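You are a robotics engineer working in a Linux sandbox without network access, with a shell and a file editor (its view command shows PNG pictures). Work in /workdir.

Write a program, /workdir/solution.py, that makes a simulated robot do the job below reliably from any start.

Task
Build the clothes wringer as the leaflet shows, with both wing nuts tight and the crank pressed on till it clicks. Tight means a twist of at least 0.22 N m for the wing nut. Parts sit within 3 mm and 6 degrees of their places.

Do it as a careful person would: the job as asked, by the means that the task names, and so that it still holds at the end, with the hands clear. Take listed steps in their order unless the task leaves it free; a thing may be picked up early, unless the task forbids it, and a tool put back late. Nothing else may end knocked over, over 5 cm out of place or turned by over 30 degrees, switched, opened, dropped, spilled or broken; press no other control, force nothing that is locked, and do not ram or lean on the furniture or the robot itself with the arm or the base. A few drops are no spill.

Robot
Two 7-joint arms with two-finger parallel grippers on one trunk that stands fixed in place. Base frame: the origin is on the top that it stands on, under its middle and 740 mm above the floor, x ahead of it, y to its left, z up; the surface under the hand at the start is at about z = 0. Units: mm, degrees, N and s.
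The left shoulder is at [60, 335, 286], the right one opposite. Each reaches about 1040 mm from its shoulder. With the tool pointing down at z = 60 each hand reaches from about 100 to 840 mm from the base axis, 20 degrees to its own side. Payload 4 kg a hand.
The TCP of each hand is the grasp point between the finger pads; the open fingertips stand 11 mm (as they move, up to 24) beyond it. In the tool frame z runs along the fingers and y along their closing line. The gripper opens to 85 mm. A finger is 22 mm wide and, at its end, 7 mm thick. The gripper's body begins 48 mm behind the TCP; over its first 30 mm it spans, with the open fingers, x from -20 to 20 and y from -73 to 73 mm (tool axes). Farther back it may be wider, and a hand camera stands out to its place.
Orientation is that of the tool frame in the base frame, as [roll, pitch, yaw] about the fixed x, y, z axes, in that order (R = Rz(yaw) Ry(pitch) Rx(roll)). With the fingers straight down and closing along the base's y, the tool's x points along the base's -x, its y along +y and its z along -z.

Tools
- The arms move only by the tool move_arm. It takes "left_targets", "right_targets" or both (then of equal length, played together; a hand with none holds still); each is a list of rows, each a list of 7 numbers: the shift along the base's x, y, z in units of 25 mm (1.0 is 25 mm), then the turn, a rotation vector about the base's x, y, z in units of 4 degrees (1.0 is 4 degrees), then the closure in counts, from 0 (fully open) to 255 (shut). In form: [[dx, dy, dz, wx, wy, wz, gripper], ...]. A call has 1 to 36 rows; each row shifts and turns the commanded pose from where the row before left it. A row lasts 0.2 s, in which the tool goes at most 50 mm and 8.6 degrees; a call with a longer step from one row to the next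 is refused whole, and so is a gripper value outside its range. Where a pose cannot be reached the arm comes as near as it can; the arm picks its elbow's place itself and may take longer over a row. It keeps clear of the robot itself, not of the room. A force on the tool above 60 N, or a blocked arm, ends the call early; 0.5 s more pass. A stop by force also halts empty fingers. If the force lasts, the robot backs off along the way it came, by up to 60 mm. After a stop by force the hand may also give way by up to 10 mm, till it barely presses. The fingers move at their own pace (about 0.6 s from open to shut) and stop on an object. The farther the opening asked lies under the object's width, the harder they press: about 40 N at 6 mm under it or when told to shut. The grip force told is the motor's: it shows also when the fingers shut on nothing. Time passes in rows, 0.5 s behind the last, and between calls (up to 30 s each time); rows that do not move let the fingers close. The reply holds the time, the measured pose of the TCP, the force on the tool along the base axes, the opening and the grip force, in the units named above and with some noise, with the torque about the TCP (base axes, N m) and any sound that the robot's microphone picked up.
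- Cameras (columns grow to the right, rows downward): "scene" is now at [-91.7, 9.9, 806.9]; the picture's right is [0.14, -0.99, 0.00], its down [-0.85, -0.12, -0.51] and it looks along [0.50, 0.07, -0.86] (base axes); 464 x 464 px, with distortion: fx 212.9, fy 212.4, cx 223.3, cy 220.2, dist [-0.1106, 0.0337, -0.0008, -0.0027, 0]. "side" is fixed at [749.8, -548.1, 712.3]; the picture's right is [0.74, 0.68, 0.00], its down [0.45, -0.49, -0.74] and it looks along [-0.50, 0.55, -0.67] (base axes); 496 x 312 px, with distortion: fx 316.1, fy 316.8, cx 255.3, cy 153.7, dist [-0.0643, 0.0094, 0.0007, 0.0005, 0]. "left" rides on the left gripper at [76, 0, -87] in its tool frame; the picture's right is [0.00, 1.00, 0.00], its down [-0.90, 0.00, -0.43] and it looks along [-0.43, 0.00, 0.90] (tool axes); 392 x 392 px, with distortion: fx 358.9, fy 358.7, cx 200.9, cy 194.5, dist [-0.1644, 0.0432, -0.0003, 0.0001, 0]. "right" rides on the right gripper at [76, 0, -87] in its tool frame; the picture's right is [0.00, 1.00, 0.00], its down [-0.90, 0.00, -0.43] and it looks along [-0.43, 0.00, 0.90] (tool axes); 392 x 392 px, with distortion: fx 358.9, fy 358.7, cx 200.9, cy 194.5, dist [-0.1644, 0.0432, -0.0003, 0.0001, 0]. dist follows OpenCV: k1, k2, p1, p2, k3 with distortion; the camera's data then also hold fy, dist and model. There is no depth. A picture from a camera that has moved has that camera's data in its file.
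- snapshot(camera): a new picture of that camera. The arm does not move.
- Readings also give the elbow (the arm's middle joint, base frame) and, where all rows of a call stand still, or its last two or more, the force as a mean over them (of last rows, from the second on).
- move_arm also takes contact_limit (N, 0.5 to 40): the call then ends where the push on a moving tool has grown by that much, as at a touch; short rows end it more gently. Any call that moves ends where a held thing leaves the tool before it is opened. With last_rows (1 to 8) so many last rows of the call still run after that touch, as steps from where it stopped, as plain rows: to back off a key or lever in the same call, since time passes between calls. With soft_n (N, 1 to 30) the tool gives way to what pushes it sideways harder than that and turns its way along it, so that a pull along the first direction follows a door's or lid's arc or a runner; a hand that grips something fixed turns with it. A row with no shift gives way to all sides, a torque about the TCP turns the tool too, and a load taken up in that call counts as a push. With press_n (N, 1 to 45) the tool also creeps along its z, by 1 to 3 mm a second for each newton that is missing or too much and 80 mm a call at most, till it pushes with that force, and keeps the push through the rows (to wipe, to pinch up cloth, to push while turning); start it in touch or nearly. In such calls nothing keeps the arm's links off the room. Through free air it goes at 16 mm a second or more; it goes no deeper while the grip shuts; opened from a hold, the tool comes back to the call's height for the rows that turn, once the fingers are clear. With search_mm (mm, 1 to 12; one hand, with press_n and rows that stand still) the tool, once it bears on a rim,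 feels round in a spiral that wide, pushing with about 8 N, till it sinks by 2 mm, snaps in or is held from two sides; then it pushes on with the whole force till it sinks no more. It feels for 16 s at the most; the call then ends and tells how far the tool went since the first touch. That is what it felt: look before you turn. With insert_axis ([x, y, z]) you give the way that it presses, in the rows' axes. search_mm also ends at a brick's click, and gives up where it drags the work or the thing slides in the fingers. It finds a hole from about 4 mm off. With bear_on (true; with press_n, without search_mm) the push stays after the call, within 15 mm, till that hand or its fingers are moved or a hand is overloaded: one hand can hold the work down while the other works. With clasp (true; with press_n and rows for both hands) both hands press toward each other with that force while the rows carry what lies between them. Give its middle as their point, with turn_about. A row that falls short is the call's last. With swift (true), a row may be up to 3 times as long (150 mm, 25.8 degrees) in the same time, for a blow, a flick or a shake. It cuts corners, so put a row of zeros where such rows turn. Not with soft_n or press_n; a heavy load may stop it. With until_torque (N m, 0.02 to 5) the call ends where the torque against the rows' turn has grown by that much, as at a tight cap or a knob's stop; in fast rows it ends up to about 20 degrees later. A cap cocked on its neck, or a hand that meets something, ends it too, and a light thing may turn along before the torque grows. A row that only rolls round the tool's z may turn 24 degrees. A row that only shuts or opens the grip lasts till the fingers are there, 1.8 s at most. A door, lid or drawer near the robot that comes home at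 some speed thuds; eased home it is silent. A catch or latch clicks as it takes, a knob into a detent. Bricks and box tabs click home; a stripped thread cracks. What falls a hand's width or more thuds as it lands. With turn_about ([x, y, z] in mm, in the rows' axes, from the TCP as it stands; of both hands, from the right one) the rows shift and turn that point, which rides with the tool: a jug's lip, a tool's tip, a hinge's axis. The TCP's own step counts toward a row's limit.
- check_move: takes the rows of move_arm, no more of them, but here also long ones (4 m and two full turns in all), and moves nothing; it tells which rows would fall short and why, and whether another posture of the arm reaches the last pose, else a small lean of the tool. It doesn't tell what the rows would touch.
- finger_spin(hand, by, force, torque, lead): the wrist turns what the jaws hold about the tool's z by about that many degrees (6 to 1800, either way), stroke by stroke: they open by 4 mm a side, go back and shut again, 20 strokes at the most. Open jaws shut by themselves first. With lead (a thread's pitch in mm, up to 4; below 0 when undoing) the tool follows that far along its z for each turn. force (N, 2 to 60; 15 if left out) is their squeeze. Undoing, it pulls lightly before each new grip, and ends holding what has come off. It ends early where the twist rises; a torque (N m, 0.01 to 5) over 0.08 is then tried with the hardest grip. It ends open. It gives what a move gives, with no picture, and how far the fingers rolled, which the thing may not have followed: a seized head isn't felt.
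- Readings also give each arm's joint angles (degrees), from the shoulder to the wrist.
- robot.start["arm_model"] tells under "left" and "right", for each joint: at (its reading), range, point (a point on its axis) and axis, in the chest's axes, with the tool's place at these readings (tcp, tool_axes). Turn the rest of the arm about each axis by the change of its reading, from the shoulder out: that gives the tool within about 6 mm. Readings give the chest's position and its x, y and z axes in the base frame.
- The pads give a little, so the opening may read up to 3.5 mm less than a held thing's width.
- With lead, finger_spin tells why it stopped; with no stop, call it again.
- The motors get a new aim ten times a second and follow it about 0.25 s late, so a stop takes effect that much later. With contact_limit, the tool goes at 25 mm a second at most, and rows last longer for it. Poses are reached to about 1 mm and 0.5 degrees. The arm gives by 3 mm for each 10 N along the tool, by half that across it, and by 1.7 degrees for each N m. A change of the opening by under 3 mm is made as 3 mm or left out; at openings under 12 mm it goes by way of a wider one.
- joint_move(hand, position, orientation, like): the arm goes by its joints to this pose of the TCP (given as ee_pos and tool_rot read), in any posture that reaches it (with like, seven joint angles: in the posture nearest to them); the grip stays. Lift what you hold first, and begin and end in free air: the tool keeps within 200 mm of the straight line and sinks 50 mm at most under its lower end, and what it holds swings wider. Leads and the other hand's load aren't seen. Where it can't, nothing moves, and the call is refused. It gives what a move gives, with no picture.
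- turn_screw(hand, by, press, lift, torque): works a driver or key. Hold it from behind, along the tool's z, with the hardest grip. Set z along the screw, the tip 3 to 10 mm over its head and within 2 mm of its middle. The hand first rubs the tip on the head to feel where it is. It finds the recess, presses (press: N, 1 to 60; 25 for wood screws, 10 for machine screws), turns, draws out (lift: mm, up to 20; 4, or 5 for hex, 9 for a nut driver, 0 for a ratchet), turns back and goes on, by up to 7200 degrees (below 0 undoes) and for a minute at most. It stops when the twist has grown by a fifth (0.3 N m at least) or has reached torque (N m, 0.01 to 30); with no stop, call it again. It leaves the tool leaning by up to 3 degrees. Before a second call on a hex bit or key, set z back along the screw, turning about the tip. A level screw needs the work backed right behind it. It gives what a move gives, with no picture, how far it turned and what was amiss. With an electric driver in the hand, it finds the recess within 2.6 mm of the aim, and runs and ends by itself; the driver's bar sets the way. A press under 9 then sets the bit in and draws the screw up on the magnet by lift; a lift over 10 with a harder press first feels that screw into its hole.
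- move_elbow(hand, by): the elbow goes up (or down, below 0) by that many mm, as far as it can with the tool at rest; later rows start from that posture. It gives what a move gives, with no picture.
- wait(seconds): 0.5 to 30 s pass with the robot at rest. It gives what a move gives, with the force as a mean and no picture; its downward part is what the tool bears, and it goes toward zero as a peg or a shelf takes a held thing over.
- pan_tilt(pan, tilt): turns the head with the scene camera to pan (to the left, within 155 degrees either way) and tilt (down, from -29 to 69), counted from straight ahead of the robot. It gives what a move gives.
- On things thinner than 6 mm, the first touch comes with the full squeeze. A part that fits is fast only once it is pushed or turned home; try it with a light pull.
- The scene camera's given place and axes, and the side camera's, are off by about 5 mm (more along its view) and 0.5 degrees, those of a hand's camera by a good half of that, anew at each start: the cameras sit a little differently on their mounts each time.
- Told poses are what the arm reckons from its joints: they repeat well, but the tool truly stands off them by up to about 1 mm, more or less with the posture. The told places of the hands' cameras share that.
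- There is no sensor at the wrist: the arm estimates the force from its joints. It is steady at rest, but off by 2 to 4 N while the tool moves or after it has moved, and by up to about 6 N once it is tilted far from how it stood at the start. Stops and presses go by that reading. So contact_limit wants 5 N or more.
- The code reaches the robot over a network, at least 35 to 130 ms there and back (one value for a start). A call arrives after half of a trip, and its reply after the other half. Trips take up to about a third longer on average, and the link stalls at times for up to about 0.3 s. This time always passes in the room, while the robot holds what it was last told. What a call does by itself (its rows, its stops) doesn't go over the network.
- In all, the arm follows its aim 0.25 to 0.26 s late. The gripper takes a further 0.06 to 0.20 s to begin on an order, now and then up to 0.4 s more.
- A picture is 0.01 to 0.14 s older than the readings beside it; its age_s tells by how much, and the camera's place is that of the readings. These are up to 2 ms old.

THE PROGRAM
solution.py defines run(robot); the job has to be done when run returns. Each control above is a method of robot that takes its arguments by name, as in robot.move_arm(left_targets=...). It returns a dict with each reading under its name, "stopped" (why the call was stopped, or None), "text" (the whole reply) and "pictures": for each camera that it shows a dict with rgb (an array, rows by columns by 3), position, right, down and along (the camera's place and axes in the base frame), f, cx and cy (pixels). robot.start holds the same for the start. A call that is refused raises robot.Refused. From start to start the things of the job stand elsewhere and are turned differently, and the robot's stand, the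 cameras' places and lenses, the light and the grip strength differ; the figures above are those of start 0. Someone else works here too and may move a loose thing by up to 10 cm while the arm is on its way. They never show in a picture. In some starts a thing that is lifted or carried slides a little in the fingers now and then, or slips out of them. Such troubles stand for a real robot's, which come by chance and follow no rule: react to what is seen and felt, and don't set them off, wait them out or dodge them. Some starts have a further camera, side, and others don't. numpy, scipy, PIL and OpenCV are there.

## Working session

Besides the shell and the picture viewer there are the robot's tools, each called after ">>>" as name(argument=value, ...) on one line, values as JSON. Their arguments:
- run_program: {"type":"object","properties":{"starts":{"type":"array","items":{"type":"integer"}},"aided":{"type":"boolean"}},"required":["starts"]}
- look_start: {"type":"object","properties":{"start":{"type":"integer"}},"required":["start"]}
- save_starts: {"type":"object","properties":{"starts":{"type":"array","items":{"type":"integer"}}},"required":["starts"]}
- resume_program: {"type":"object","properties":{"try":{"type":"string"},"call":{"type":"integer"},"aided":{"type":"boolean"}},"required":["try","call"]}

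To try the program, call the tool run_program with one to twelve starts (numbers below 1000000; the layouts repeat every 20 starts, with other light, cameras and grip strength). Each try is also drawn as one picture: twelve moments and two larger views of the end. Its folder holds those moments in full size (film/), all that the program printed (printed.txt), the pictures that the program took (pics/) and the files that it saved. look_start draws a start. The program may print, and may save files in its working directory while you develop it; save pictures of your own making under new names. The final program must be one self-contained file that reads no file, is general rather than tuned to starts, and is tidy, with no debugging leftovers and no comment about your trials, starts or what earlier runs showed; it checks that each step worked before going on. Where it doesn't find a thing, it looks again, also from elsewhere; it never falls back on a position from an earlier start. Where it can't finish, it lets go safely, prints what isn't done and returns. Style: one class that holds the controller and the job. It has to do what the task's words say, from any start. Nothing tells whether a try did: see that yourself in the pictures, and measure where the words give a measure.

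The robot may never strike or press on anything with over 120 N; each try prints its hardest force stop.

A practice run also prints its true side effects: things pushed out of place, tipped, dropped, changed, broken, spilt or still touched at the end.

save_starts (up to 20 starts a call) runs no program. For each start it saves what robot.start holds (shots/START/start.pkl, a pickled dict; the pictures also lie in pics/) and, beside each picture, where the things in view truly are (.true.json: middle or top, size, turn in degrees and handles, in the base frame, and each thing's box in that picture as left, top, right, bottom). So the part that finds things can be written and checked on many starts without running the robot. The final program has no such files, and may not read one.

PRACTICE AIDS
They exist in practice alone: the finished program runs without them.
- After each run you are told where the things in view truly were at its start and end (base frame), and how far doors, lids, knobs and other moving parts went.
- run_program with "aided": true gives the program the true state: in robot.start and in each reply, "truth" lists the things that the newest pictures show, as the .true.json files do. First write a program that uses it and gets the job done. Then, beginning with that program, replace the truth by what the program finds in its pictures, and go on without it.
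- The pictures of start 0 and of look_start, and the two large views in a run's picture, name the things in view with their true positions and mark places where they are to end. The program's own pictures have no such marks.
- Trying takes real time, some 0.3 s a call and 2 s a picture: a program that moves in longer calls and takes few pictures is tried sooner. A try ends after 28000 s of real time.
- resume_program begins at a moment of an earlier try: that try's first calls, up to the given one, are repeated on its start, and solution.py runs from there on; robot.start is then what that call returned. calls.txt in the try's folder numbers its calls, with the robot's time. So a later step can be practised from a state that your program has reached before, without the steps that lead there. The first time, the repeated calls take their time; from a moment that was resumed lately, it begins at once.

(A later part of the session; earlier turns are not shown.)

```bash
cd /workdir && cat src/1_geo.py src/0_dev.py src/2_parts.py
```

```text
"""Builds the clothes wringer with two arms and their hand cameras."""
from contextlib import suppress
from functools import cache
from itertools import product
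from types import SimpleNamespace

import cv2
import numpy as np
from scipy.spatial import ConvexHull
from scipy.spatial.transform import Rotation

X, Y, Z = np.eye(3)


# ---------------------------------------------------------------- poses (4 x 4, mm and degrees)

def shift(x=0.0, y=0.0, z=0.0):
    pose = np.eye(4)
    pose[:3, 3] = x, y, z
    return pose


def turn(axis, angle=1.0):
    pose = np.eye(4)
    pose[:3, :3] = Rotation.from_rotvec(np.multiply(axis, angle), degrees=True).as_matrix()
    return pose


def nudge(six):
    """Pose from a shift and a rotation vector."""
    return shift(*six[:3]) @ turn(six[3:])


def about(pose, six):
    """The pose shifted and turned about its own origin, along the base's axes."""
    return shift(*(pose[:3, 3] + six[:3])) @ turn(six[3:]) @ shift(*-pose[:3, 3]) @ pose


def six_of(pose):
    return np.r_[pose[:3, 3], Rotation.from_matrix(pose[:3, :3]).as_rotvec(degrees=True)]


def inv(pose):
    return np.linalg.inv(pose)


def apply(pose, points):
    return np.asarray(points, float) @ pose[:3, :3].T + pose[:3, 3]


def norm(v):
    return np.linalg.norm(v, axis=-1)


def heading(v):
    return np.degrees(np.arctan2(v[1], v[0]))


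def level(pose):
    """The pose with its z axis upright."""
    return shift(*pose[:3, 3]) @ turn(Z, heading(pose[:3, 0]))


def wrap(angle, period=360.0):
    return (angle + period / 2) % period - period / 2


# ---------------------------------------------------------------- shapes made of convex solids

def box(x, y, z):
    return np.array([(a, b, c) for a in x for b in y for c in z], float)


def lathe(axis, profile, at=(0, 0, 0), sides=24):
    """Round solid about a coordinate axis; the profile lists (place on the axis, radius)."""
    angle = np.arange(sides) * 2 * np.pi / sides
    rings = [np.c_[np.full(sides, s), r * np.cos(angle), r * np.sin(angle)] for s, r in profile]
    return np.roll(np.vstack(rings), axis, axis=1) + at


def slab(axis, span, outline):
    """A convex outline in the other two coordinates, drawn out along a coordinate axis."""
    return np.array([np.insert(np.array(p, float), axis, s) for s in span for p in outline])


def mirrored(solids, *signs):
    return list(solids) + [s * sign for sign in signs for s in solids]


def depth_in(planes, points):
    """How far the points lie inside the deepest solid (negative outside)."""
    return np.max([-(points @ p[:, :3].T + p[:, 3]).max(-1) for p in planes], axis=0)


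def make_shape(solids, spacing=2.5):
    """Bounding planes of the solids and sample points on their edges."""
    planes, samples = [], []
    for corners in solids:
        hull = ConvexHull(corners)
        normal = hull.equations[:, :3]
        planes.append(np.unique(hull.equations.round(5), axis=0))
        for i, neighbours in enumerate(hull.neighbors):
            for k, j in enumerate(neighbours):
                if j > i and normal[i] @ normal[j] < 0.9999:
                    a, b = corners[np.delete(hull.simplices[i], k)]
                    count = max(1, round(norm(b - a) / spacing))
                    for t in (np.arange(count) + 0.5) / count:
                        samples.append(np.r_[a + t * (b - a), (b - a) / norm(b - a), normal[i], normal[j]])
    point, tangent, face_a, face_b = np.split(np.array(samples), 4, axis=1)
    sharp = (face_a * face_b).sum(1) < 0.85
    angle = (np.arange(12) + 0.5)[:, None, None] * np.pi / 6
    ring = point + 0.2 * (np.cos(angle) * face_a + np.sin(angle) * np.cross(tangent, face_a))
    filled = (depth_in(planes, ring) > 0).sum(0)
    keep = (filled < 12) & ~(sharp & (filled == 6))
    return SimpleNamespace(planes=planes, point=point[keep], tangent=tangent[keep], face_a=face_a[keep],
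                           face_b=face_b[keep], sharp=sharp[keep], corners=np.vstack(solids))
import pickle as _pk, time as _t, os as _os
np.set_printoptions(precision=2, suppress=True, linewidth=200)
def log(*a):
    with open('log.txt', 'a') as f: f.write(' '.join(' '.join(map(str,a)).split()).replace('[ ','[')+'\n')
class Spy:
    """numbers the calls, logs them and keeps the truth"""
    def __init__(s, r, n=0):
        s.r = r; s.start = r.start; s.Refused = r.Refused; s.n = n; s.truth = r.start.get('truth'); s.t0=_t.time(); s.quiet=False
    def __getattr__(s, name):
        def f(**k):
            s.n += 1
            o = getattr(s.r, name)(**k)
            if name == 'snapshot':
                s.truth = o.get('truth'); s.pic = o['pictures'][k['camera']]
                log(f'#{s.n} snap', k['camera'])
            elif name == 'check_move': log(f'#{s.n} check', o['text'])
            else:
                h = k.get('hand') or ('left' if 'left_targets' in k else 'right')
                opt = {a: b for a, b in k.items() if 'targets' not in a and a != 'hand'}
                extra = [l for l in o['text'].split('\n') if l and not l.startswith(('time','left_','right_','chest','head','left joints','right joints','stopped')) and name!='move_elbow']
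                log(f"#{s.n} t{o['time']:.0f}/{_t.time()-s.t0:.0f} {name if name!='move_arm' else len(k[h+'_targets'])} {h[0]}", opt or '', np.array(o[h+'_ee_pos']), np.array(o[h+'_tool_rot']), 'F', np.array(o.get(h+'_mean force', o[h+'_contact_force'])), 'T', np.array(o[h+'_torque']), 'o', o[h+'_opening'], o[h+'_grip_force'], 'j', np.round(o[h+'_joint angles']).astype(int)[2:], (o['stopped'] or '')[:110], extra or '')
            return o
        return f
def overlay(view, items, tag, others=(), scale=2):
    im = cv2.resize(view.rgb.clip(0, 255).astype(np.uint8), None, fx=scale, fy=scale, interpolation=cv2.INTER_CUBIC)
    for i, (shape, pose) in enumerate(items):
        for q in seen_edges(view, shape, pose, items[:i] + items[i+1:] + list(others))[1]:
            cv2.circle(im, tuple(int(round(x)) for x in (q + 0.5) * scale - 0.5), 1, (0, 255, 255) if i else (255, 0, 255), -1)
    cv2.imwrite(tag + '.jpg', im[::-1, ::-1, ::-1])
    _pk.dump(dict(rgb=view.rgb.astype(np.uint8), tool=view.tool, camera=view.camera, focal=view.focal, centre=view.centre, dist=view.dist, poses=[p for _, p in items],
                  opening=_W.reading('opening'), table=_W.table[_W.hand], truth=_W.robot.truth, frame=_W.frames.get(_W.hand), nbuilt=len(_W.built), hand=_W.hand), open(tag + '.pkl', 'wb'))
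def keep(w, tag):
    d = {k: v for k, v in vars(w).items() if k not in ('robot', 'state', 'todo', 'built', 'loose', 'fixtures')}
    d['done'] = len(w.built); d['leaflet'] = [p for _, p in w.fixtures[len(ROBOT):]]
    d['loose'] = [(t.name, t.pose, [r is t.rest for r in t.part.rests].index(True), t.middle) for t in w.loose]
    _pk.dump(d, open(f'state_{w.robot.n}.pkl', 'wb')); log('==== KEEP', tag, w.robot.n)
def restore(w, path):
    d = _pk.load(open(path, 'rb')); n = d.pop('done')
    w.todo = STEPS[n:]; w.built = [(s.part, s.seat) for s in STEPS[:n]]; w.fixtures = ROBOT + [(LEAFLET, p) for p in d.pop('leaflet')]
    w.loose = [SimpleNamespace(name=a, part=PARTS[a], pose=p, rest=PARTS[a].rests[r], middle=m) for a, p, r, m in d.pop('loose')]
    w.clicked = False; vars(w).update(d); w.robot.n = int(path.split('_')[-1][:-4])
def truly(w, name, pose):
    ts = [t for t in (w.robot.truth or []) if t['name'].replace('wringer ', '') in ([name] if name else PARTS) and (name or 'frame' not in t['name'])]
    if not ts: return ''
    t = min(ts, key=lambda t: norm((true_pose(t) - pose)[:3, 3]))
    return f"TRUE {t['centre']} y{t['yaw']} t{t['tilt']} d{pose[:3, :3].T @ (true_pose(t) - pose)[:3, 3]}"
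def dev_run(robot):
    global _W
    import traceback
    robot = Spy(robot)
    if RESUME:
        w = _W = Wringer.__new__(Wringer); w.robot = robot; restore(w, RESUME)
        w.state = robot.r.wait(seconds=0.5); robot.n += 1
    else: w = _W = Wringer(robot)
    try: w.build()
    except Exception: log(traceback.format_exc()); print(traceback.format_exc())
    log('END', w.state['time'])
def true_pose(t):
    n = t['name']; P = shift(*t['centre']) @ turn(Z, t['yaw'])
    if n == 'wringer frame': return P @ shift(z=-101)
    if n == 'drip pan': return P @ shift(z=-11)
    if 'block' in n: return P
    if n == 'crank roller': return P @ turn(Z, 90) @ shift(x=-18)
    if n == 'top roller': return P @ turn(Z, 90)
    if n == 'leaf spring': return P @ shift(z=-9)
    if n == 'top bar': return P @ shift(z=-8)
    if n == 'wing nut': return P @ turn(X, t['tilt']) @ shift(z=-11.5)
    if n == 'wringer crank': return P @ turn(Z, -90) @ turn(X, 90) @ shift(-35, 0, 24)
    return P


# ---------------------------------------------------------------- the wringer's parts and the hand

HALF_TURN = turn(Z, 180)
DOWN = np.diag([-1.0, 1.0, -1.0, 1.0])
SIDE = {"left": 1, "right": -1}
UPRIGHT, STUD_Y, FRAME_TOP, STUD_TOP = 95.0, 18.0, 165.8, 202.0
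OUTLINE_POINTS = 233


def frame_solids():
    cheek = slab(0, (88.4, 101.6), [(6.85, 11.5), (37.3, 11.5), (27.9, FRAME_TOP), (9.45, FRAME_TOP), (6.85, 160.8)])
    sill = box((88.4, 101.6), (-6.85, 6.85), (11.5, 44))
    stud = lathe(2, [(FRAME_TOP, 3.8), (STUD_TOP, 3.8)], (UPRIGHT, STUD_Y, 0))
    return [box((-122, 122), (-55, 55), (2, 11.5))] + mirrored([cheek, cheek * [1, -1, 1], sill, stud], [-1, -1, 1])


def pan_solids():
    walls = [box((-69.6, 69.6), (27.5, 28.8), (0, 22)), box((73.3, 74.6), (-23.8, 23.8), (0, 22))]
    return [box((-74, 74), (-28.2, 28.2), (0, 1.8))] + mirrored(walls, [-1, -1, 1])


def block_solids(half):
    flange = box((8.15, 12.6), (-12.8, 12.8), (-half, half))
    return [box((-8.15, 8.15), (-6, 6), (-half, half))] + mirrored([flange], [-1, 1, 1])


ROLLER = [lathe(0, [(-79.7, 18.5), (-78.2, 20), (78.2, 20), (79.7, 18.5)], sides=32)]


def shaft(end):
    return lathe(0, [(-110, 5), (end, 5)])


def spring_solids():
    def leaf(a, b, half):
        return slab(1, (-half, half), [a, b, (b[0], b[1] + 3.5), (a[0], a[1] + 3.5)])
    arm = [leaf((18, 13.6), (50.5, 8.4), 13), leaf((50.5, 8.4), (84.8, 0.5), 13), leaf((84.8, 0), (106, 0), 5.6)]
    return [leaf((-18, 13.6), (18, 13.6), 13)] + mirrored(arm, [-1, 1, 1])


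def bar_solids():
    hole_rim = lathe(2, [(15, 4.65), (16.3, 4.65)], (UPRIGHT, STUD_Y, 0), 16)
    return [box((-110, 110), (-29, 29), (0, 16))] + mirrored([hole_rim], [-1, -1, 1])


def nut_solids():
    wing = slab(1, (-1.8, 1.8), [(7.2, 2.6), (11.5, 2.6), (19.5, 12.2), (19.9, 21.1), (12.9, 22.7), (7.2, 12)])
    bore_rim = lathe(2, [(11, 4.3), (12.3, 4.3)], sides=12)
    return [lathe(2, [(0, 9), (12, 9)]), bore_rim] + mirrored([wing], [-1, 1, 1])


def crank_solids():
    handle = lathe(0, [(24.5, 6.8), (32.4, 10.1), (63, 12.3), (69.5, 7.75)], (0, 0, -47.3))
    return [lathe(0, [(0, 11.7), (24.5, 11.7)]), box((16.4, 24.5), (-6.5, 6.5), (-53.7, -9)), handle]


def tip_reach(opening):
    """How far the fingertips stand beyond the TCP."""
    return np.sqrt(57.15 ** 2 - (opening / 2 - 5.2) ** 2) - 32.4


def pad_solids(opening):
    tip = tip_reach(opening)
    outline = [(-10.9, tip - 37.3), (10.9, tip - 37.3), (10.9, tip - 3.3), (8.1, tip), (-8.1, tip), (-10.9, tip - 3.3)]
    return mirrored([slab(1, (opening / 2, opening / 2 + 6.6), outline)], [1, -1, 1])


def finger_solids(opening):
    tip, inner = tip_reach(opening), opening / 2
    links = np.vstack([box((-13.5, 13.5), (inner, inner + 14), [tip - 37]),
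                       box((-20, 20), (inner, max(inner + 31, 62)), [-48])])
    return mirrored([box((-11, 11), (inner, inner + 7.5), (tip - 37, tip)), links], [1, -1, 1])


@cache
def hand_shape(opening):
    return make_shape(finger_solids(opening) + [
        box((-20, 20), (-73, 73), (-78, -48)), lathe(2, [(-90, 38), (-170, 46), (-350, 50)], sides=12),
        box((-53, -30), (-25, 25), (-118, -78)), box((66, 102), (-25, 25), (-115, -80)),
        box((0, 84), (-45, 45), (-160, -110))], 6)


@cache
def finger_shape(opening):
    """The fingers with a margin, as they hide things from the hand's camera."""
    return make_shape([solid + np.sign(solid - solid.mean(0)) * [1, 0.5, 1] for solid in finger_solids(opening)], 50)


def gap(a, pose_a, b, pose_b):
    """About how far apart two shapes are, up to 30; negative where they overlap."""
    between = inv(pose_a) @ pose_b
    nearest = 30.0
    for shape, points in ((a, apply(between, b.point)), (b, apply(inv(between), a.point))):
        points = points[np.all((points > shape.corners.min(0) - 30) & (points < shape.corners.max(0) + 30), axis=1)]
        if len(points):
            nearest = min(nearest, -depth_in(shape.planes, points).max())
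    return nearest


def make_rest(shape, body, up):
    """A way to lie on a level top, with points on and around the body for matching its outline."""
    pose = np.eye(4)
    pose[:3, :3] = Rotation.align_vectors([Z], [up])[0].as_matrix()
    pose[2, 3] = -apply(pose, shape.corners)[:, 2].min()
    corners = apply(pose, np.vstack(body))
    low, high = corners.min(0), corners.max(0)
    margin = 4 + 0.04 * norm(high - low)
    lattice = np.arange(OUTLINE_POINTS)[:, None] * [1, 144, 0] / OUTLINE_POINTS % 1
    spots = (low - margin + lattice * (high - low + 2 * margin)) * [1, 1, 0]
    columns = spots[:, None] + np.arange(high[2], 0, -1.0)[:, None] * Z
    filled = depth_in(shape.planes[:len(body)], apply(inv(pose), columns)) > -0.3
    points, on = columns[np.arange(OUTLINE_POINTS), filled.argmax(1)], filled.any(1)
    points[~on, 2] = np.median(points[on, 2])
    return SimpleNamespace(pose=pose, points=points, on=on, radius=norm((high - low)[:2]) / 2,
                           middle=points[on].mean(0))


def make_part(body, colours, ups=(Z,), trim=(), spacing=2.5):
    """A shape with the tints of its body (see tint) and the directions that can point up when it lies loose."""
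    part = make_shape([*body, *trim], spacing)
    part.colours = np.array(colours)
    part.rests = [make_rest(part, body, up) for up in ups]
    return part


WOOD = np.array([(0.0, 0.0, 0.1), (0.05, -0.08, -0.4)])
PAPER = [(-0.14, 0.2, 0.25), (-0.14, 0.2, -0.2)]
GREEN = [(-0.42, 0.12, -0.25)]
BRASS = [(0.08, -0.47, -0.1), (0.0, -0.35, 0.45), (-0.17, -0.12, 0.75), (-0.21, 0.22, 0.8)]
PARTS = {
    "frame": make_part(frame_solids(), GREEN),
    "drip pan": make_part(pan_solids(), [(-0.18, 0.25, 0.0), (-0.18, 0.27, 0.55)]),
    "bearing block": make_part(block_solids(11), BRASS, (Z, X, Y), spacing=1.5),
    "crank roller": make_part(ROLLER, [(-0.14, 0.13, 0.5)], trim=[shaft(146), lathe(0, [(122.3, 9), (126.3, 9)])]),
    "top roller": make_part(ROLLER, [(0.42, 0.07, -0.3)], trim=[shaft(110)]),
    "pressure block": make_part(block_solids(14), [(0.11, 0.07, -0.6), (0.05, 0.15, -0.25)], (Z, X, Y), spacing=1.5),
    "leaf spring": make_part(spring_solids(), [(-0.25, 0.38, -0.45)]),
    "top bar": make_part(bar_solids(), [(0.16, -0.13, -0.05), (0.1, 0.03, 0.25)]),
    "wing nut": make_part(nut_solids(), BRASS, (Z, Y), spacing=1.5),
    "crank": make_part(crank_solids()[:2], GREEN, [(0.09, side, 0.055) for side in (1, -1)], crank_solids()[2:], 1.5),
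}
FRAME, NUT, CRANK = PARTS["frame"], PARTS["wing nut"], PARTS["crank"]
STUD = make_shape([lathe(2, [(0, 3.8), (20, 3.8)])], 1.0)
SPIGOT = make_shape([lathe(0, [(122.3, 9), (126.3, 9)]), lathe(0, [(126.3, 5), (146, 5)])], 1.0)
LEAFLET = make_shape([slab(1, (-215, 215), [(-5, 0), (192, 0), (134, 268)])], 10)
ROBOT = [(make_shape([box((-30, 45), (-30, 30), (0, 800))], 10), shift()),
         *[(make_shape([lathe(2, [(0, 48), (300, 48)], sides=12)], 10), shift(60, y)) for y in (335, -335)],
         (make_shape([box((-300, 900), (-900, 900), (-100, 0))], 200), shift())]


# ---------------------------------------------------------------- the steps of the leaflet

def make_holds(width, yaws, depth, offsets=(0,), leans=(10, 20, 0, -10, -20), squeeze=8, lying=shift()):
    """Tool poses in a part's own frame, with the fingertips at a depth and at an offset toward the camera.
    A positive lean makes the camera look more steeply down. The first offset and lean are the best."""
    return [SimpleNamespace(
        tool=lying @ turn(Z, yaw) @ shift(-offset, 0, depth) @ DOWN @ turn(Y, lean) @ shift(z=-tip_reach(width)),
        width=width, squeeze=squeeze, cost=abs(offset - offsets[0]) / 150 + abs(lean - leans[0]) / 100)
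        for yaw, offset, lean in product(yaws, offsets, leans)]


def make_step(name, seat, holds, catch, turns=(shift(), HALF_TURN), lifts=(0,), axis=Z, guide=None,
              ways=(shift(),), play=(1.5, 1.5, 1.5, 1, 1, 1), proof=(0.4, 0.17)):
    """A part and its seat in the frame. It goes in along the axis with one of the turns, and the fit gets close at
    the distance catch. lifts are heights from which it may slide home by itself; guide is a (shape, place in the
    frame) to aim by. Once in, it is looked for at each of the ways from its seat, give or take the play;
    proof is the least share of its edges and of its colour that has to show."""
    return SimpleNamespace(name=name, part=PARTS[name], seat=seat, holds=holds, catch=catch, turns=turns,
                           lifts=lifts, axis=axis, guide=guide, ways=ways, play=play, proof=proof)


ENDS, SIDES = (0, 180), (90, 270)
AXLE = shift(z=72.4)
NUT_SEAT, NUT_THREAD, NUT_FORK = 182.0, 8.0, 22.0
ROLLER_HOLDS = make_holds(40, ENDS, -9, (20, 12, 4, -4, -12, -20, -28))
NUT_HOLDS = make_holds(40, SIDES, 5, leans=(0, 10, -10, 20, -20))
HUB_HOLD = make_holds(24, [180], -3, [-5], [-34])[0]
CRANK_HOLDS = [hold for side in (90, -90)
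               for hold in make_holds(24, [180], -3, [-5], (-34, -30, -38), lying=turn(X, side))]
TIPPING_HOLDS = {"wing nut": [hold for sign in (1, -1) for lean, beyond in ((60, 0.8), (75, 2.6), (90, 4.6))
                              for hold in make_holds(40, SIDES, 13.5, [beyond * sign], [lean * sign])],
                 "bearing block": make_holds(26, ENDS + SIDES, 0, leans=(45, -45)),
                 "pressure block": make_holds(26, ENDS + SIDES, 0, leans=(45, -45))}
STEPS = [
    make_step("drip pan", shift(z=15), make_holds(58, ENDS, 10, range(12, -33, -4), squeeze=3), 5),
    *[make_step("bearing block", shift(x, 0, 56), make_holds(26, SIDES, 2, (0, 4, -4)), 121, lifts=range(24, 90, 4))
      for x in (UPRIGHT, -UPRIGHT)],
    make_step("crank roller", AXLE, ROLLER_HOLDS, 17, [shift()]),
    make_step("top roller", shift(z=112.3), ROLLER_HOLDS, 59),
    *[make_step("pressure block", shift(x, 0, 131.5), make_holds(26, SIDES, 5, (0, 4, -4)), 49)
      for x in (UPRIGHT, -UPRIGHT)],
    make_step("leaf spring", shift(z=145.5), make_holds(26, ENDS, 5, (10, 0, -10)), 21),
    make_step("top bar", shift(z=166), make_holds(58, ENDS, 5, (15, 5), (20, 10, 0, -10)), 36),
    *[make_step("wing nut", shift(*stud, NUT_SEAT + NUT_THREAD), NUT_HOLDS, 12, [turn(Z, a) for a in range(0, 360, 20)],
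                guide=(STUD, shift(*stud, NUT_SEAT)), play=(0.5, 0.5, 2, 0.3, 0.3, 8),
                ways=[shift(z=z) @ turn(Z, a) for z in (-1, -6) for a in range(0, 180, 20)])
      for stud in ((UPRIGHT, STUD_Y), (-UPRIGHT, -STUD_Y))],
    make_step("crank", AXLE @ shift(126.3), CRANK_HOLDS, 20,
              [turn(X, side + roll) for roll in (0, 15, -15, 30, -30) for side in (90, -90)], axis=X,
              guide=(SPIGOT, AXLE), play=(1.5, 1.5, 0.3, 6, 6, 0.5), proof=(0.56, 0.05),
              ways=[turn(X, a) for a in range(-128, 129, 8)]),
]
POKES = [(0, 0), (1, 0), (-1, 0), (0, 1), (0, -1), (2, 0), (-2, 0), (1.2, 1.2), (-1.2, -1.2), (1.2, -1.2),
         (-1.2, 1.2), (0, 2), (0, -2), (3, 0), (-3, 0)]


# ---------------------------------------------------------------- the arms' reach

def lean_of(pose):
    """Rotation vector that leans a tool from pointing straight down to this pose."""
    axis = np.cross(-Z, pose[:3, 2])
    return axis / max(norm(axis), 1e-9) * np.degrees(np.arctan2(norm(axis), -pose[2, 2]))


def yaw_of(pose):
    return heading((turn(-lean_of(pose)) @ pose @ DOWN)[:3, 0])


def tool_at(point, yaw, lean=(0, 0, 0)):
    return shift(*point) @ turn(lean) @ turn(Z, yaw) @ DOWN


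def overhead(point, yaw):
    """The tool pose at which the hand's camera is at the point and looks straight down."""
    return tool_at(point, yaw) @ turn(Y, 25) @ shift(-76, 0, 87)


def wrist_from_shoulder(hand, pose):
    return apply(pose, [0, 0, -310]) - [60, 332 * SIDE[hand], 286]


def easy_yaw(hand, pose):
    """The yaw at which the last joint is near the middle of its range."""
    return heading(wrist_from_shoulder(hand, pose)) + 175 * SIDE[hand]


def strain(hand, pose):
    """How awkward a pose is for the arm: about 1 where a joint reaches its end."""
    wrist = wrist_from_shoulder(hand, pose)
    span = norm(wrist)
    if not 250 < span < 705:
        return 10.0
    out = np.r_[wrist[:2], 0] / norm(wrist[:2])
    pitch = np.arcsin(wrist[2] / span) - np.arccos((span ** 2 + 314 ** 2 - 421 ** 2) / (2 * span * 314))
    bend = np.degrees(np.arccos((np.cos(pitch) * out + np.sin(pitch) * Z) @ pose[:3, 2]))
    roll = abs(wrap(yaw_of(pose) - easy_yaw(hand, pose)))
    return (roll / 200) ** 6 + (bend / 115) ** 16 + (235 / span) ** 10 + (span / 720) ** 12
```

```bash
cd /workdir && cat src/3_vis.py
```

```text
# ---------------------------------------------------------------- pictures and fitting shapes to them

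def camera_of(picture):
    camera = np.eye(4)
    camera[:3] = np.c_[picture["right"], picture["down"], picture["along"], picture["position"]]
    return camera


def make_view(picture, tool, mount, opening, table):
    """A hand camera's picture, with the poses of the tool and the camera; table is the table's tint."""
    rgb = picture["rgb"].astype(np.float32)
    tone = cv2.GaussianBlur(rgb / 255, (0, 0), 0.7)
    view = SimpleNamespace(
        rgb=rgb, tool=tool, camera=tool @ mount, blockers=[(finger_shape(round(opening)), tool)],
        tint=tint(255 * tone) - table, fingers=np.zeros(rgb.shape[:2], np.float32),
        slopes=[cv2.Scharr(tone, cv2.CV_32F, *order, scale=1 / 32) for order in ((1, 0), (0, 1))],
        level=cv2.GaussianBlur(norm(tone), (0, 0), 3) + 0.25 * np.median(norm(tone)),
        focal=np.array([picture["f"], picture.get("fy", picture["f"])]),
        centre=np.array([picture["cx"], picture["cy"]]), dist=np.array(picture.get("dist", np.zeros(5)), float))
    for solid in finger_solids(opening):
        pixels = project(view, apply(tool, solid[:, None] * 0.5 + solid * 0.5).reshape(-1, 3))
        cv2.fillConvexPoly(view.fingers, cv2.convexHull(pixels.astype(np.int32)), 1.0)
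    return view


def project(view, points, camera=None):
    """Pixels of base-frame points; points outside the field of view land far outside the picture."""
    local = apply(inv(view.camera if camera is None else camera), points)
    flat = local[..., :2] / np.maximum(local[..., 2:], 1.0)
    x, y = flat[..., 0], flat[..., 1]
    k1, k2, p1, p2, k3 = view.dist
    r2 = np.minimum(x * x + y * y, 1.2)
    bent = flat * (1 + r2 * (k1 + r2 * (k2 + r2 * k3)))[..., None]
    bent += np.stack([2 * p1 * x * y + p2 * (r2 + 2 * x * x), p1 * (r2 + 2 * y * y) + 2 * p2 * x * y], -1)
    return np.clip(bent * view.focal + view.centre, -3000, 3000)


def at_height(view, pixels, z):
    """Where the rays of these pixels meet the level z."""
    matrix = np.array([[view.focal[0], 0, view.centre[0]], [0, view.focal[1], view.centre[1]], [0, 0, 1]])
    flat = cv2.undistortPoints(np.array(pixels, float).reshape(-1, 1, 2), matrix, view.dist)[:, 0]
    rays = np.c_[flat, np.ones(len(flat))] @ view.camera[:3, :3].T
    return view.camera[:3, 3] + rays * (z - view.camera[2, 3]) / np.minimum(rays[:, 2:], -0.05)


def in_picture(view, pixels, margin=3):
    return np.all((pixels > margin) & (pixels < np.array(view.rgb.shape[1::-1]) - 1 - margin), axis=-1)


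def sample(image, pixels):
    pixels = pixels.astype(np.float32)
    return cv2.remap(image, pixels[..., 0], pixels[..., 1], cv2.INTER_LINEAR, borderMode=cv2.BORDER_REPLICATE)


def hidden(shape, pose, points, eye):
    """Which of the base-frame points the shape hides from the eye."""
    back = inv(pose)
    points, eye = apply(back, points), apply(back, eye)
    result = np.zeros(len(points), bool)
    for planes in shape.planes:
        near = points @ planes[:, :3].T + planes[:, 3] + 0.15
        rise = planes[:, :3] @ eye + planes[:, 3] + 0.15 - near
        cross = -near / np.where(np.abs(rise) < 1e-9, 1e-9, rise)
        result |= np.where(rise < 0, cross, 0).max(1).clip(0) < np.where(rise >= 0, cross, 1).min(1).clip(None, 1)
    return result


def in_sight(view, points, others):
    """Which of the points are in the picture and hidden neither by the fingers nor by the other things."""
    seen = in_picture(view, project(view, points))
    for shape, pose in [*view.blockers, *others]:
        seen[seen] = ~hidden(shape, pose, points[seen], view.camera[:3, 3])
    return seen


def seen_edges(view, shape, pose, others=()):
    """Edge points of the shape that the view shows: own-frame points, their pixels and normals in the picture."""
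    sight = apply(inv(pose), view.camera[:3, 3]) - shape.point
    front_a, front_b = (sight * shape.face_a).sum(1) > 0, (sight * shape.face_b).sum(1) > 0
    index = np.flatnonzero((front_a != front_b) | (front_a & shape.sharp))
    index = index[in_sight(view, apply(pose, shape.point[index]), [(shape, pose), *others])]
    points = shape.point[index]
    pixels = project(view, apply(pose, points))
    along = project(view, apply(pose, points + shape.tangent[index])) - pixels
    keep = norm(along) > 0.25 * view.focal[0] / norm(sight[index])
    return points[keep], pixels[keep], (along[:, ::-1] * [1, -1] / norm(along)[:, None].clip(1e-6))[keep]


def edge_strength(view, pixels, normals):
    """Colour change across the given normals, less the change along the edge."""
    right, down = (sample(slope, pixels) for slope in view.slopes)
    nx, ny = normals[..., :1], normals[..., 1:]
    return (norm(right * nx + down * ny) - 0.7 * norm(down * nx - right * ny)).clip(0)


def nearest_edges(view, pixels, normals, reach):
    """Distance along each normal to the picture's best edge within reach, and a weight for it."""
    steps = np.arange(-reach - 1, reach + 1.01, 0.5)
    strength = edge_strength(view, pixels[:, None] + steps[:, None] * normals[:, None], normals[:, None])
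    strength /= sample(view.level, pixels[:, None])
    before, middle, after = strength[:, :-2], strength[:, 1:-1], strength[:, 2:]
    merit = np.where((middle >= before) & (middle > after), middle / (middle + 0.02), 0)
    best = (merit * np.exp(-0.5 * (steps[1:-1] / (0.8 * reach)) ** 2)).argmax(1)
    before, middle, after, merit = (a[np.arange(len(best)), best] for a in (before, middle, after, merit))
    fraction = 0.5 * (before - after) / np.minimum(before - 2 * middle + after, -1e-6)
    return steps[1:-1][best] + 0.5 * fraction.clip(-1, 1), merit ** 2


def fit(scene, slack, start=None, reaches=(8, 6, 4, 3, 2, 2)):
    """Finds the numbers for which scene(numbers), a list of (view, camera pose, shape, pose, other things),
    lies on the pictures' edges. slack is how far each number may be from zero."""
    slack = np.array(slack, float)
    numbers = np.zeros(len(slack)) if start is None else np.array(start, float)
    for reach in reaches:
        marks = []
        for view, camera, shape, pose, others in scene(numbers):
            view.camera = camera
            points, pixels, normals = seen_edges(view, shape, pose, others)
            offset, weight = nearest_edges(view, pixels, normals, reach) if len(points) else (np.zeros(0),) * 2
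            marks.append((points, pixels + offset[:, None] * normals, normals, weight))

        def misses(values):
            return np.concatenate([((project(view, apply(pose, points), camera) - found) * normals).sum(1)
                                   for (view, camera, _, pose, _), (points, found, normals, _)
                                   in zip(scene(values), marks)])

        weight = np.concatenate([mark[3] for mark in marks])
        miss = misses(numbers)
        slope = np.stack([(misses(numbers + 0.01 * unit) - miss) / 0.01 for unit in np.eye(len(slack))], 1)
        step = np.zeros(len(slack))
        for _ in range(5):
            trust = 0.25 * weight / (1 + ((miss + slope @ step) / (0.3 * reach)) ** 2)
            step = -np.linalg.solve(slope.T @ (slope * trust[:, None]) + np.diag(slack ** -2.0),
                                    slope.T @ (miss * trust) + numbers / slack ** 2)
        numbers = numbers + step
    return numbers


def agreement(view, shape, pose, others=()):
    """Share of the shape's visible edge points that lie on an edge of the picture."""
    _, pixels, normals = seen_edges(view, shape, pose, others)
    if len(pixels) < 8:
        return 0.0
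    offset, weight = nearest_edges(view, pixels, normals, 2)
    return float(np.mean((np.abs(offset) < 1.2) & (weight > 0.15)))


def tint(rgb):
    """Logarithms of red over green, of blue over green and of green."""
    red, green, blue = np.moveaxis(np.log(rgb + 4), -1, 0)
    return np.stack([red - green, blue - green, green], -1)


def likeness(view, colours):
    """For each pixel, how surely it has one of these tints, which are counted from the table's."""
    def near(anchors):
        return np.max([np.exp(-0.5 * (((view.tint - a) / (0.06, 0.08, 0.35)) ** 2).sum(-1)) for a in anchors], axis=0)
    wanted = near(colours)
    return (wanted / (wanted + near(WOOD) + 0.03)).astype(np.float32)


def outline_match(view, like, rest, points):
    """How well the likeness fills the outline and stays out of its surroundings; points are rows of rest.points."""
    pixels = project(view, points)
    seen = in_picture(view, pixels) & (sample(view.fingers, pixels) < 0.5)
    value = sample(like, pixels) * seen
    on, off = rest.on, ~rest.on
    return (value[:, on].sum(1) / np.maximum(seen[:, on].sum(1), 0.8 * on.sum())
            - 0.7 * value[:, off].sum(1) / np.maximum(seen[:, off].sum(1), 1))


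def refine(views, shape, pose, slack, others=(), reaches=(8, 6, 4, 3, 2, 2)):
    """The pose near the given one that fits the pictures best."""
    return about(pose, fit(lambda n: [(v, v.camera, shape, about(pose, n), others) for v in views], slack, reaches=reaches))


def can_roll(thing):
    return thing.part is NUT and abs(thing.pose[2, 2]) < 0.7


def tilt_slack(thing):
    return 8 if can_roll(thing) else 3 if thing.part is CRANK else 0.2


def laid_flat(thing):
    """The thing's pose without any tilt from the way it rests."""
    yaw = heading((thing.pose @ inv(thing.rest.pose))[:3, 0])
    return shift(*thing.pose[:3, 3]) @ turn(Z, yaw) @ shift(*-thing.rest.pose[:3, 3]) @ thing.rest.pose


def relocate(views, thing, others, moves=((0, 0, 0),), sink=1.0):
    """Renews a loose thing's pose, trying it at each of the moves; gives how well the last picture agrees."""
    rolls, tilt = (0, 15, -15) if can_roll(thing) else (0,), tilt_slack(thing)
    starts = [shift(*move) @ laid_flat(thing) @ turn(Z, roll) for move, roll in product(moves, rolls)] + [thing.pose]
    poses = [refine(views, thing.part, start, [3, 3, sink, tilt, tilt, 4], others) for start in starts]
    thing.pose = max(poses, key=lambda pose: sum(agreement(view, thing.part, pose, others) for view in views))
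    return agreement(views[-1], thing.part, thing.pose, others)


def guesses(view, like, rest, pixel):
    """The poses near a pixel at which the outline matches best: for each fitting turn one, or a row of three."""
    centre = at_height(view, [pixel], rest.middle[2] + 3)[0]
    steps = np.linspace(-1, 1, 5 if rest.radius < 60 else 9) * (2 + 0.15 * rest.radius)
    shifts = np.array([centre + (a, b, 0) for a in steps for b in steps])
    yaws = np.linspace(0, 360, int(24 + 0.4 * rest.radius) // 2 * 2, endpoint=False)
    turned = [turn(Z, yaw) @ shift(*-rest.middle) for yaw in yaws]
    points = np.array([apply(t, rest.points) for t in turned])[:, None] + shifts[:, None]
    match = outline_match(view, like, rest, points.reshape(-1, OUTLINE_POINTS, 3)).reshape(len(yaws), -1)
    best = match.max(1)
    peaks = np.flatnonzero((best >= np.roll(best, 1)) & (best > np.roll(best, -1)))
    return [(best[i], shift(*shifts[match[i].argmax()]) @ turned[i] @ rest.pose @ shift(along), rest)
            for i in peaks[np.argsort(-best[peaks])][:5] for along in ((0,) if rest.radius < 60 else (0, -8, 8))]


def search(view, name, others):
    """Sightings of a part that lies loose and wholly in view; others are the things that are known to be there."""
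    part = PARTS[name]
    like = likeness(view, part.colours) * (view.fingers < 0.5)
    size = 0.55 * part.rests[0].radius * view.focal[0] / view.camera[2, 3]
    mass = cv2.GaussianBlur(cv2.resize(like, None, fx=0.5, fy=0.5, interpolation=cv2.INTER_AREA), (0, 0), size / 2)
    rows, columns = np.nonzero((mass == cv2.dilate(mass, np.ones((9, 9)))) & (mass > 0.05))
    pixels = 2 * np.c_[columns, rows][np.argsort(-mass[rows, columns])] + 0.5
    sightings = []
    for pixel in pixels[in_sight(view, at_height(view, pixels, 20), others)][:10] if len(pixels) else ():
        options = [guess for rest in part.rests for guess in guesses(view, like, rest, pixel)]
        for match, pose, rest in options:
            if match > max(0.25, *(0.6 * option[0] for option in options)):
                pose = refine([view], part, pose, [4, 4, 1, 0.3, 0.3, 8], reaches=(6, 4, 3, 2, 2))
                points = apply(pose @ inv(rest.pose), rest.points)
                score = agreement(view, part, pose, others) + 0.6 * outline_match(view, like, rest, points[None])[0]
                if in_sight(view, points[rest.on], others).mean() > 0.85:
                    sightings.append(SimpleNamespace(
                        name=name, part=part, pose=pose, rest=rest, middle=points[rest.on].mean(0),
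                        score=score + 0.1 * (len(part.rests) > 1 and pose[2, 2] > 0.9)))
    return sorted(sightings, key=lambda sighting: -sighting.score)


def find_leaflet(views):
    """The leaflet's stand as a list of one obstacle: a wide pale face whose foot is turned to the robot."""
    grid = np.stack(np.meshgrid(np.arange(100, 700, 4.0), np.arange(-700, 700, 4.0), 0, indexing="ij"), -1)[:, :, 0]
    pale = np.full(grid.shape[:2], np.nan, np.float32)
    for view in views:
        pixels = project(view, grid)
        seen = in_picture(view, pixels) & (sample(view.fingers, pixels) < 0.5)
        pale[seen] = np.fmax(pale, sample(likeness(view, PAPER), pixels))[seen]
    band = cv2.blur(np.nan_to_num(pale, nan=0.4), (105, 5))
    rise = band[5:] - 0.7 * band[:-5]
    row, column = np.unravel_index(rise.argmax(), rise.shape)
    return [(LEAFLET, shift(*grid[row + 2, column]))] if rise.max() > 0.5 else []


def in_hand(view, part, held, others=()):
    """The part's pose in the tool's frame, near the given one: it can sink and tip between the pads, and the
    crank's hub can also roll there."""
    if part is CRANK:
        poses = [refine([view], part, view.tool @ held @ turn(X, roll), [1.5, 1.5, 1.5, 6, 6, 6], others)
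                 for roll in (0, 11, -11, 22, -22)]
        return inv(view.tool) @ max(poses, key=lambda pose: agreement(view, part, pose, others))
    axes = shift(z=15) @ turn(Y, np.degrees(np.arctan2(-view.tool[2, 0], -view.tool[2, 2])))

    def moved(six):
        return axes @ nudge(six) @ inv(axes) @ held
    return moved(fit(lambda six: [(view, view.camera, part, view.tool @ moved(six), others)], [0.8, 0.3, 3, 0.3, 2, 0.4],
                     reaches=(12, 10, 8, 6, 4, 3, 2, 2)))


def colour_share(view, part, pose, others):
    """How much of the part's top, as far as it would show at this pose, has the part's colour."""
    rest = max(part.rests, key=lambda rest: rest.pose[2, :3] @ pose[2, :3])
    points = apply(pose @ inv(rest.pose), rest.points[rest.on])
    points = points[in_sight(view, points, others)]
    return sample(likeness(view, part.colours), project(view, points[None])).mean() if len(points) else 0.0
```

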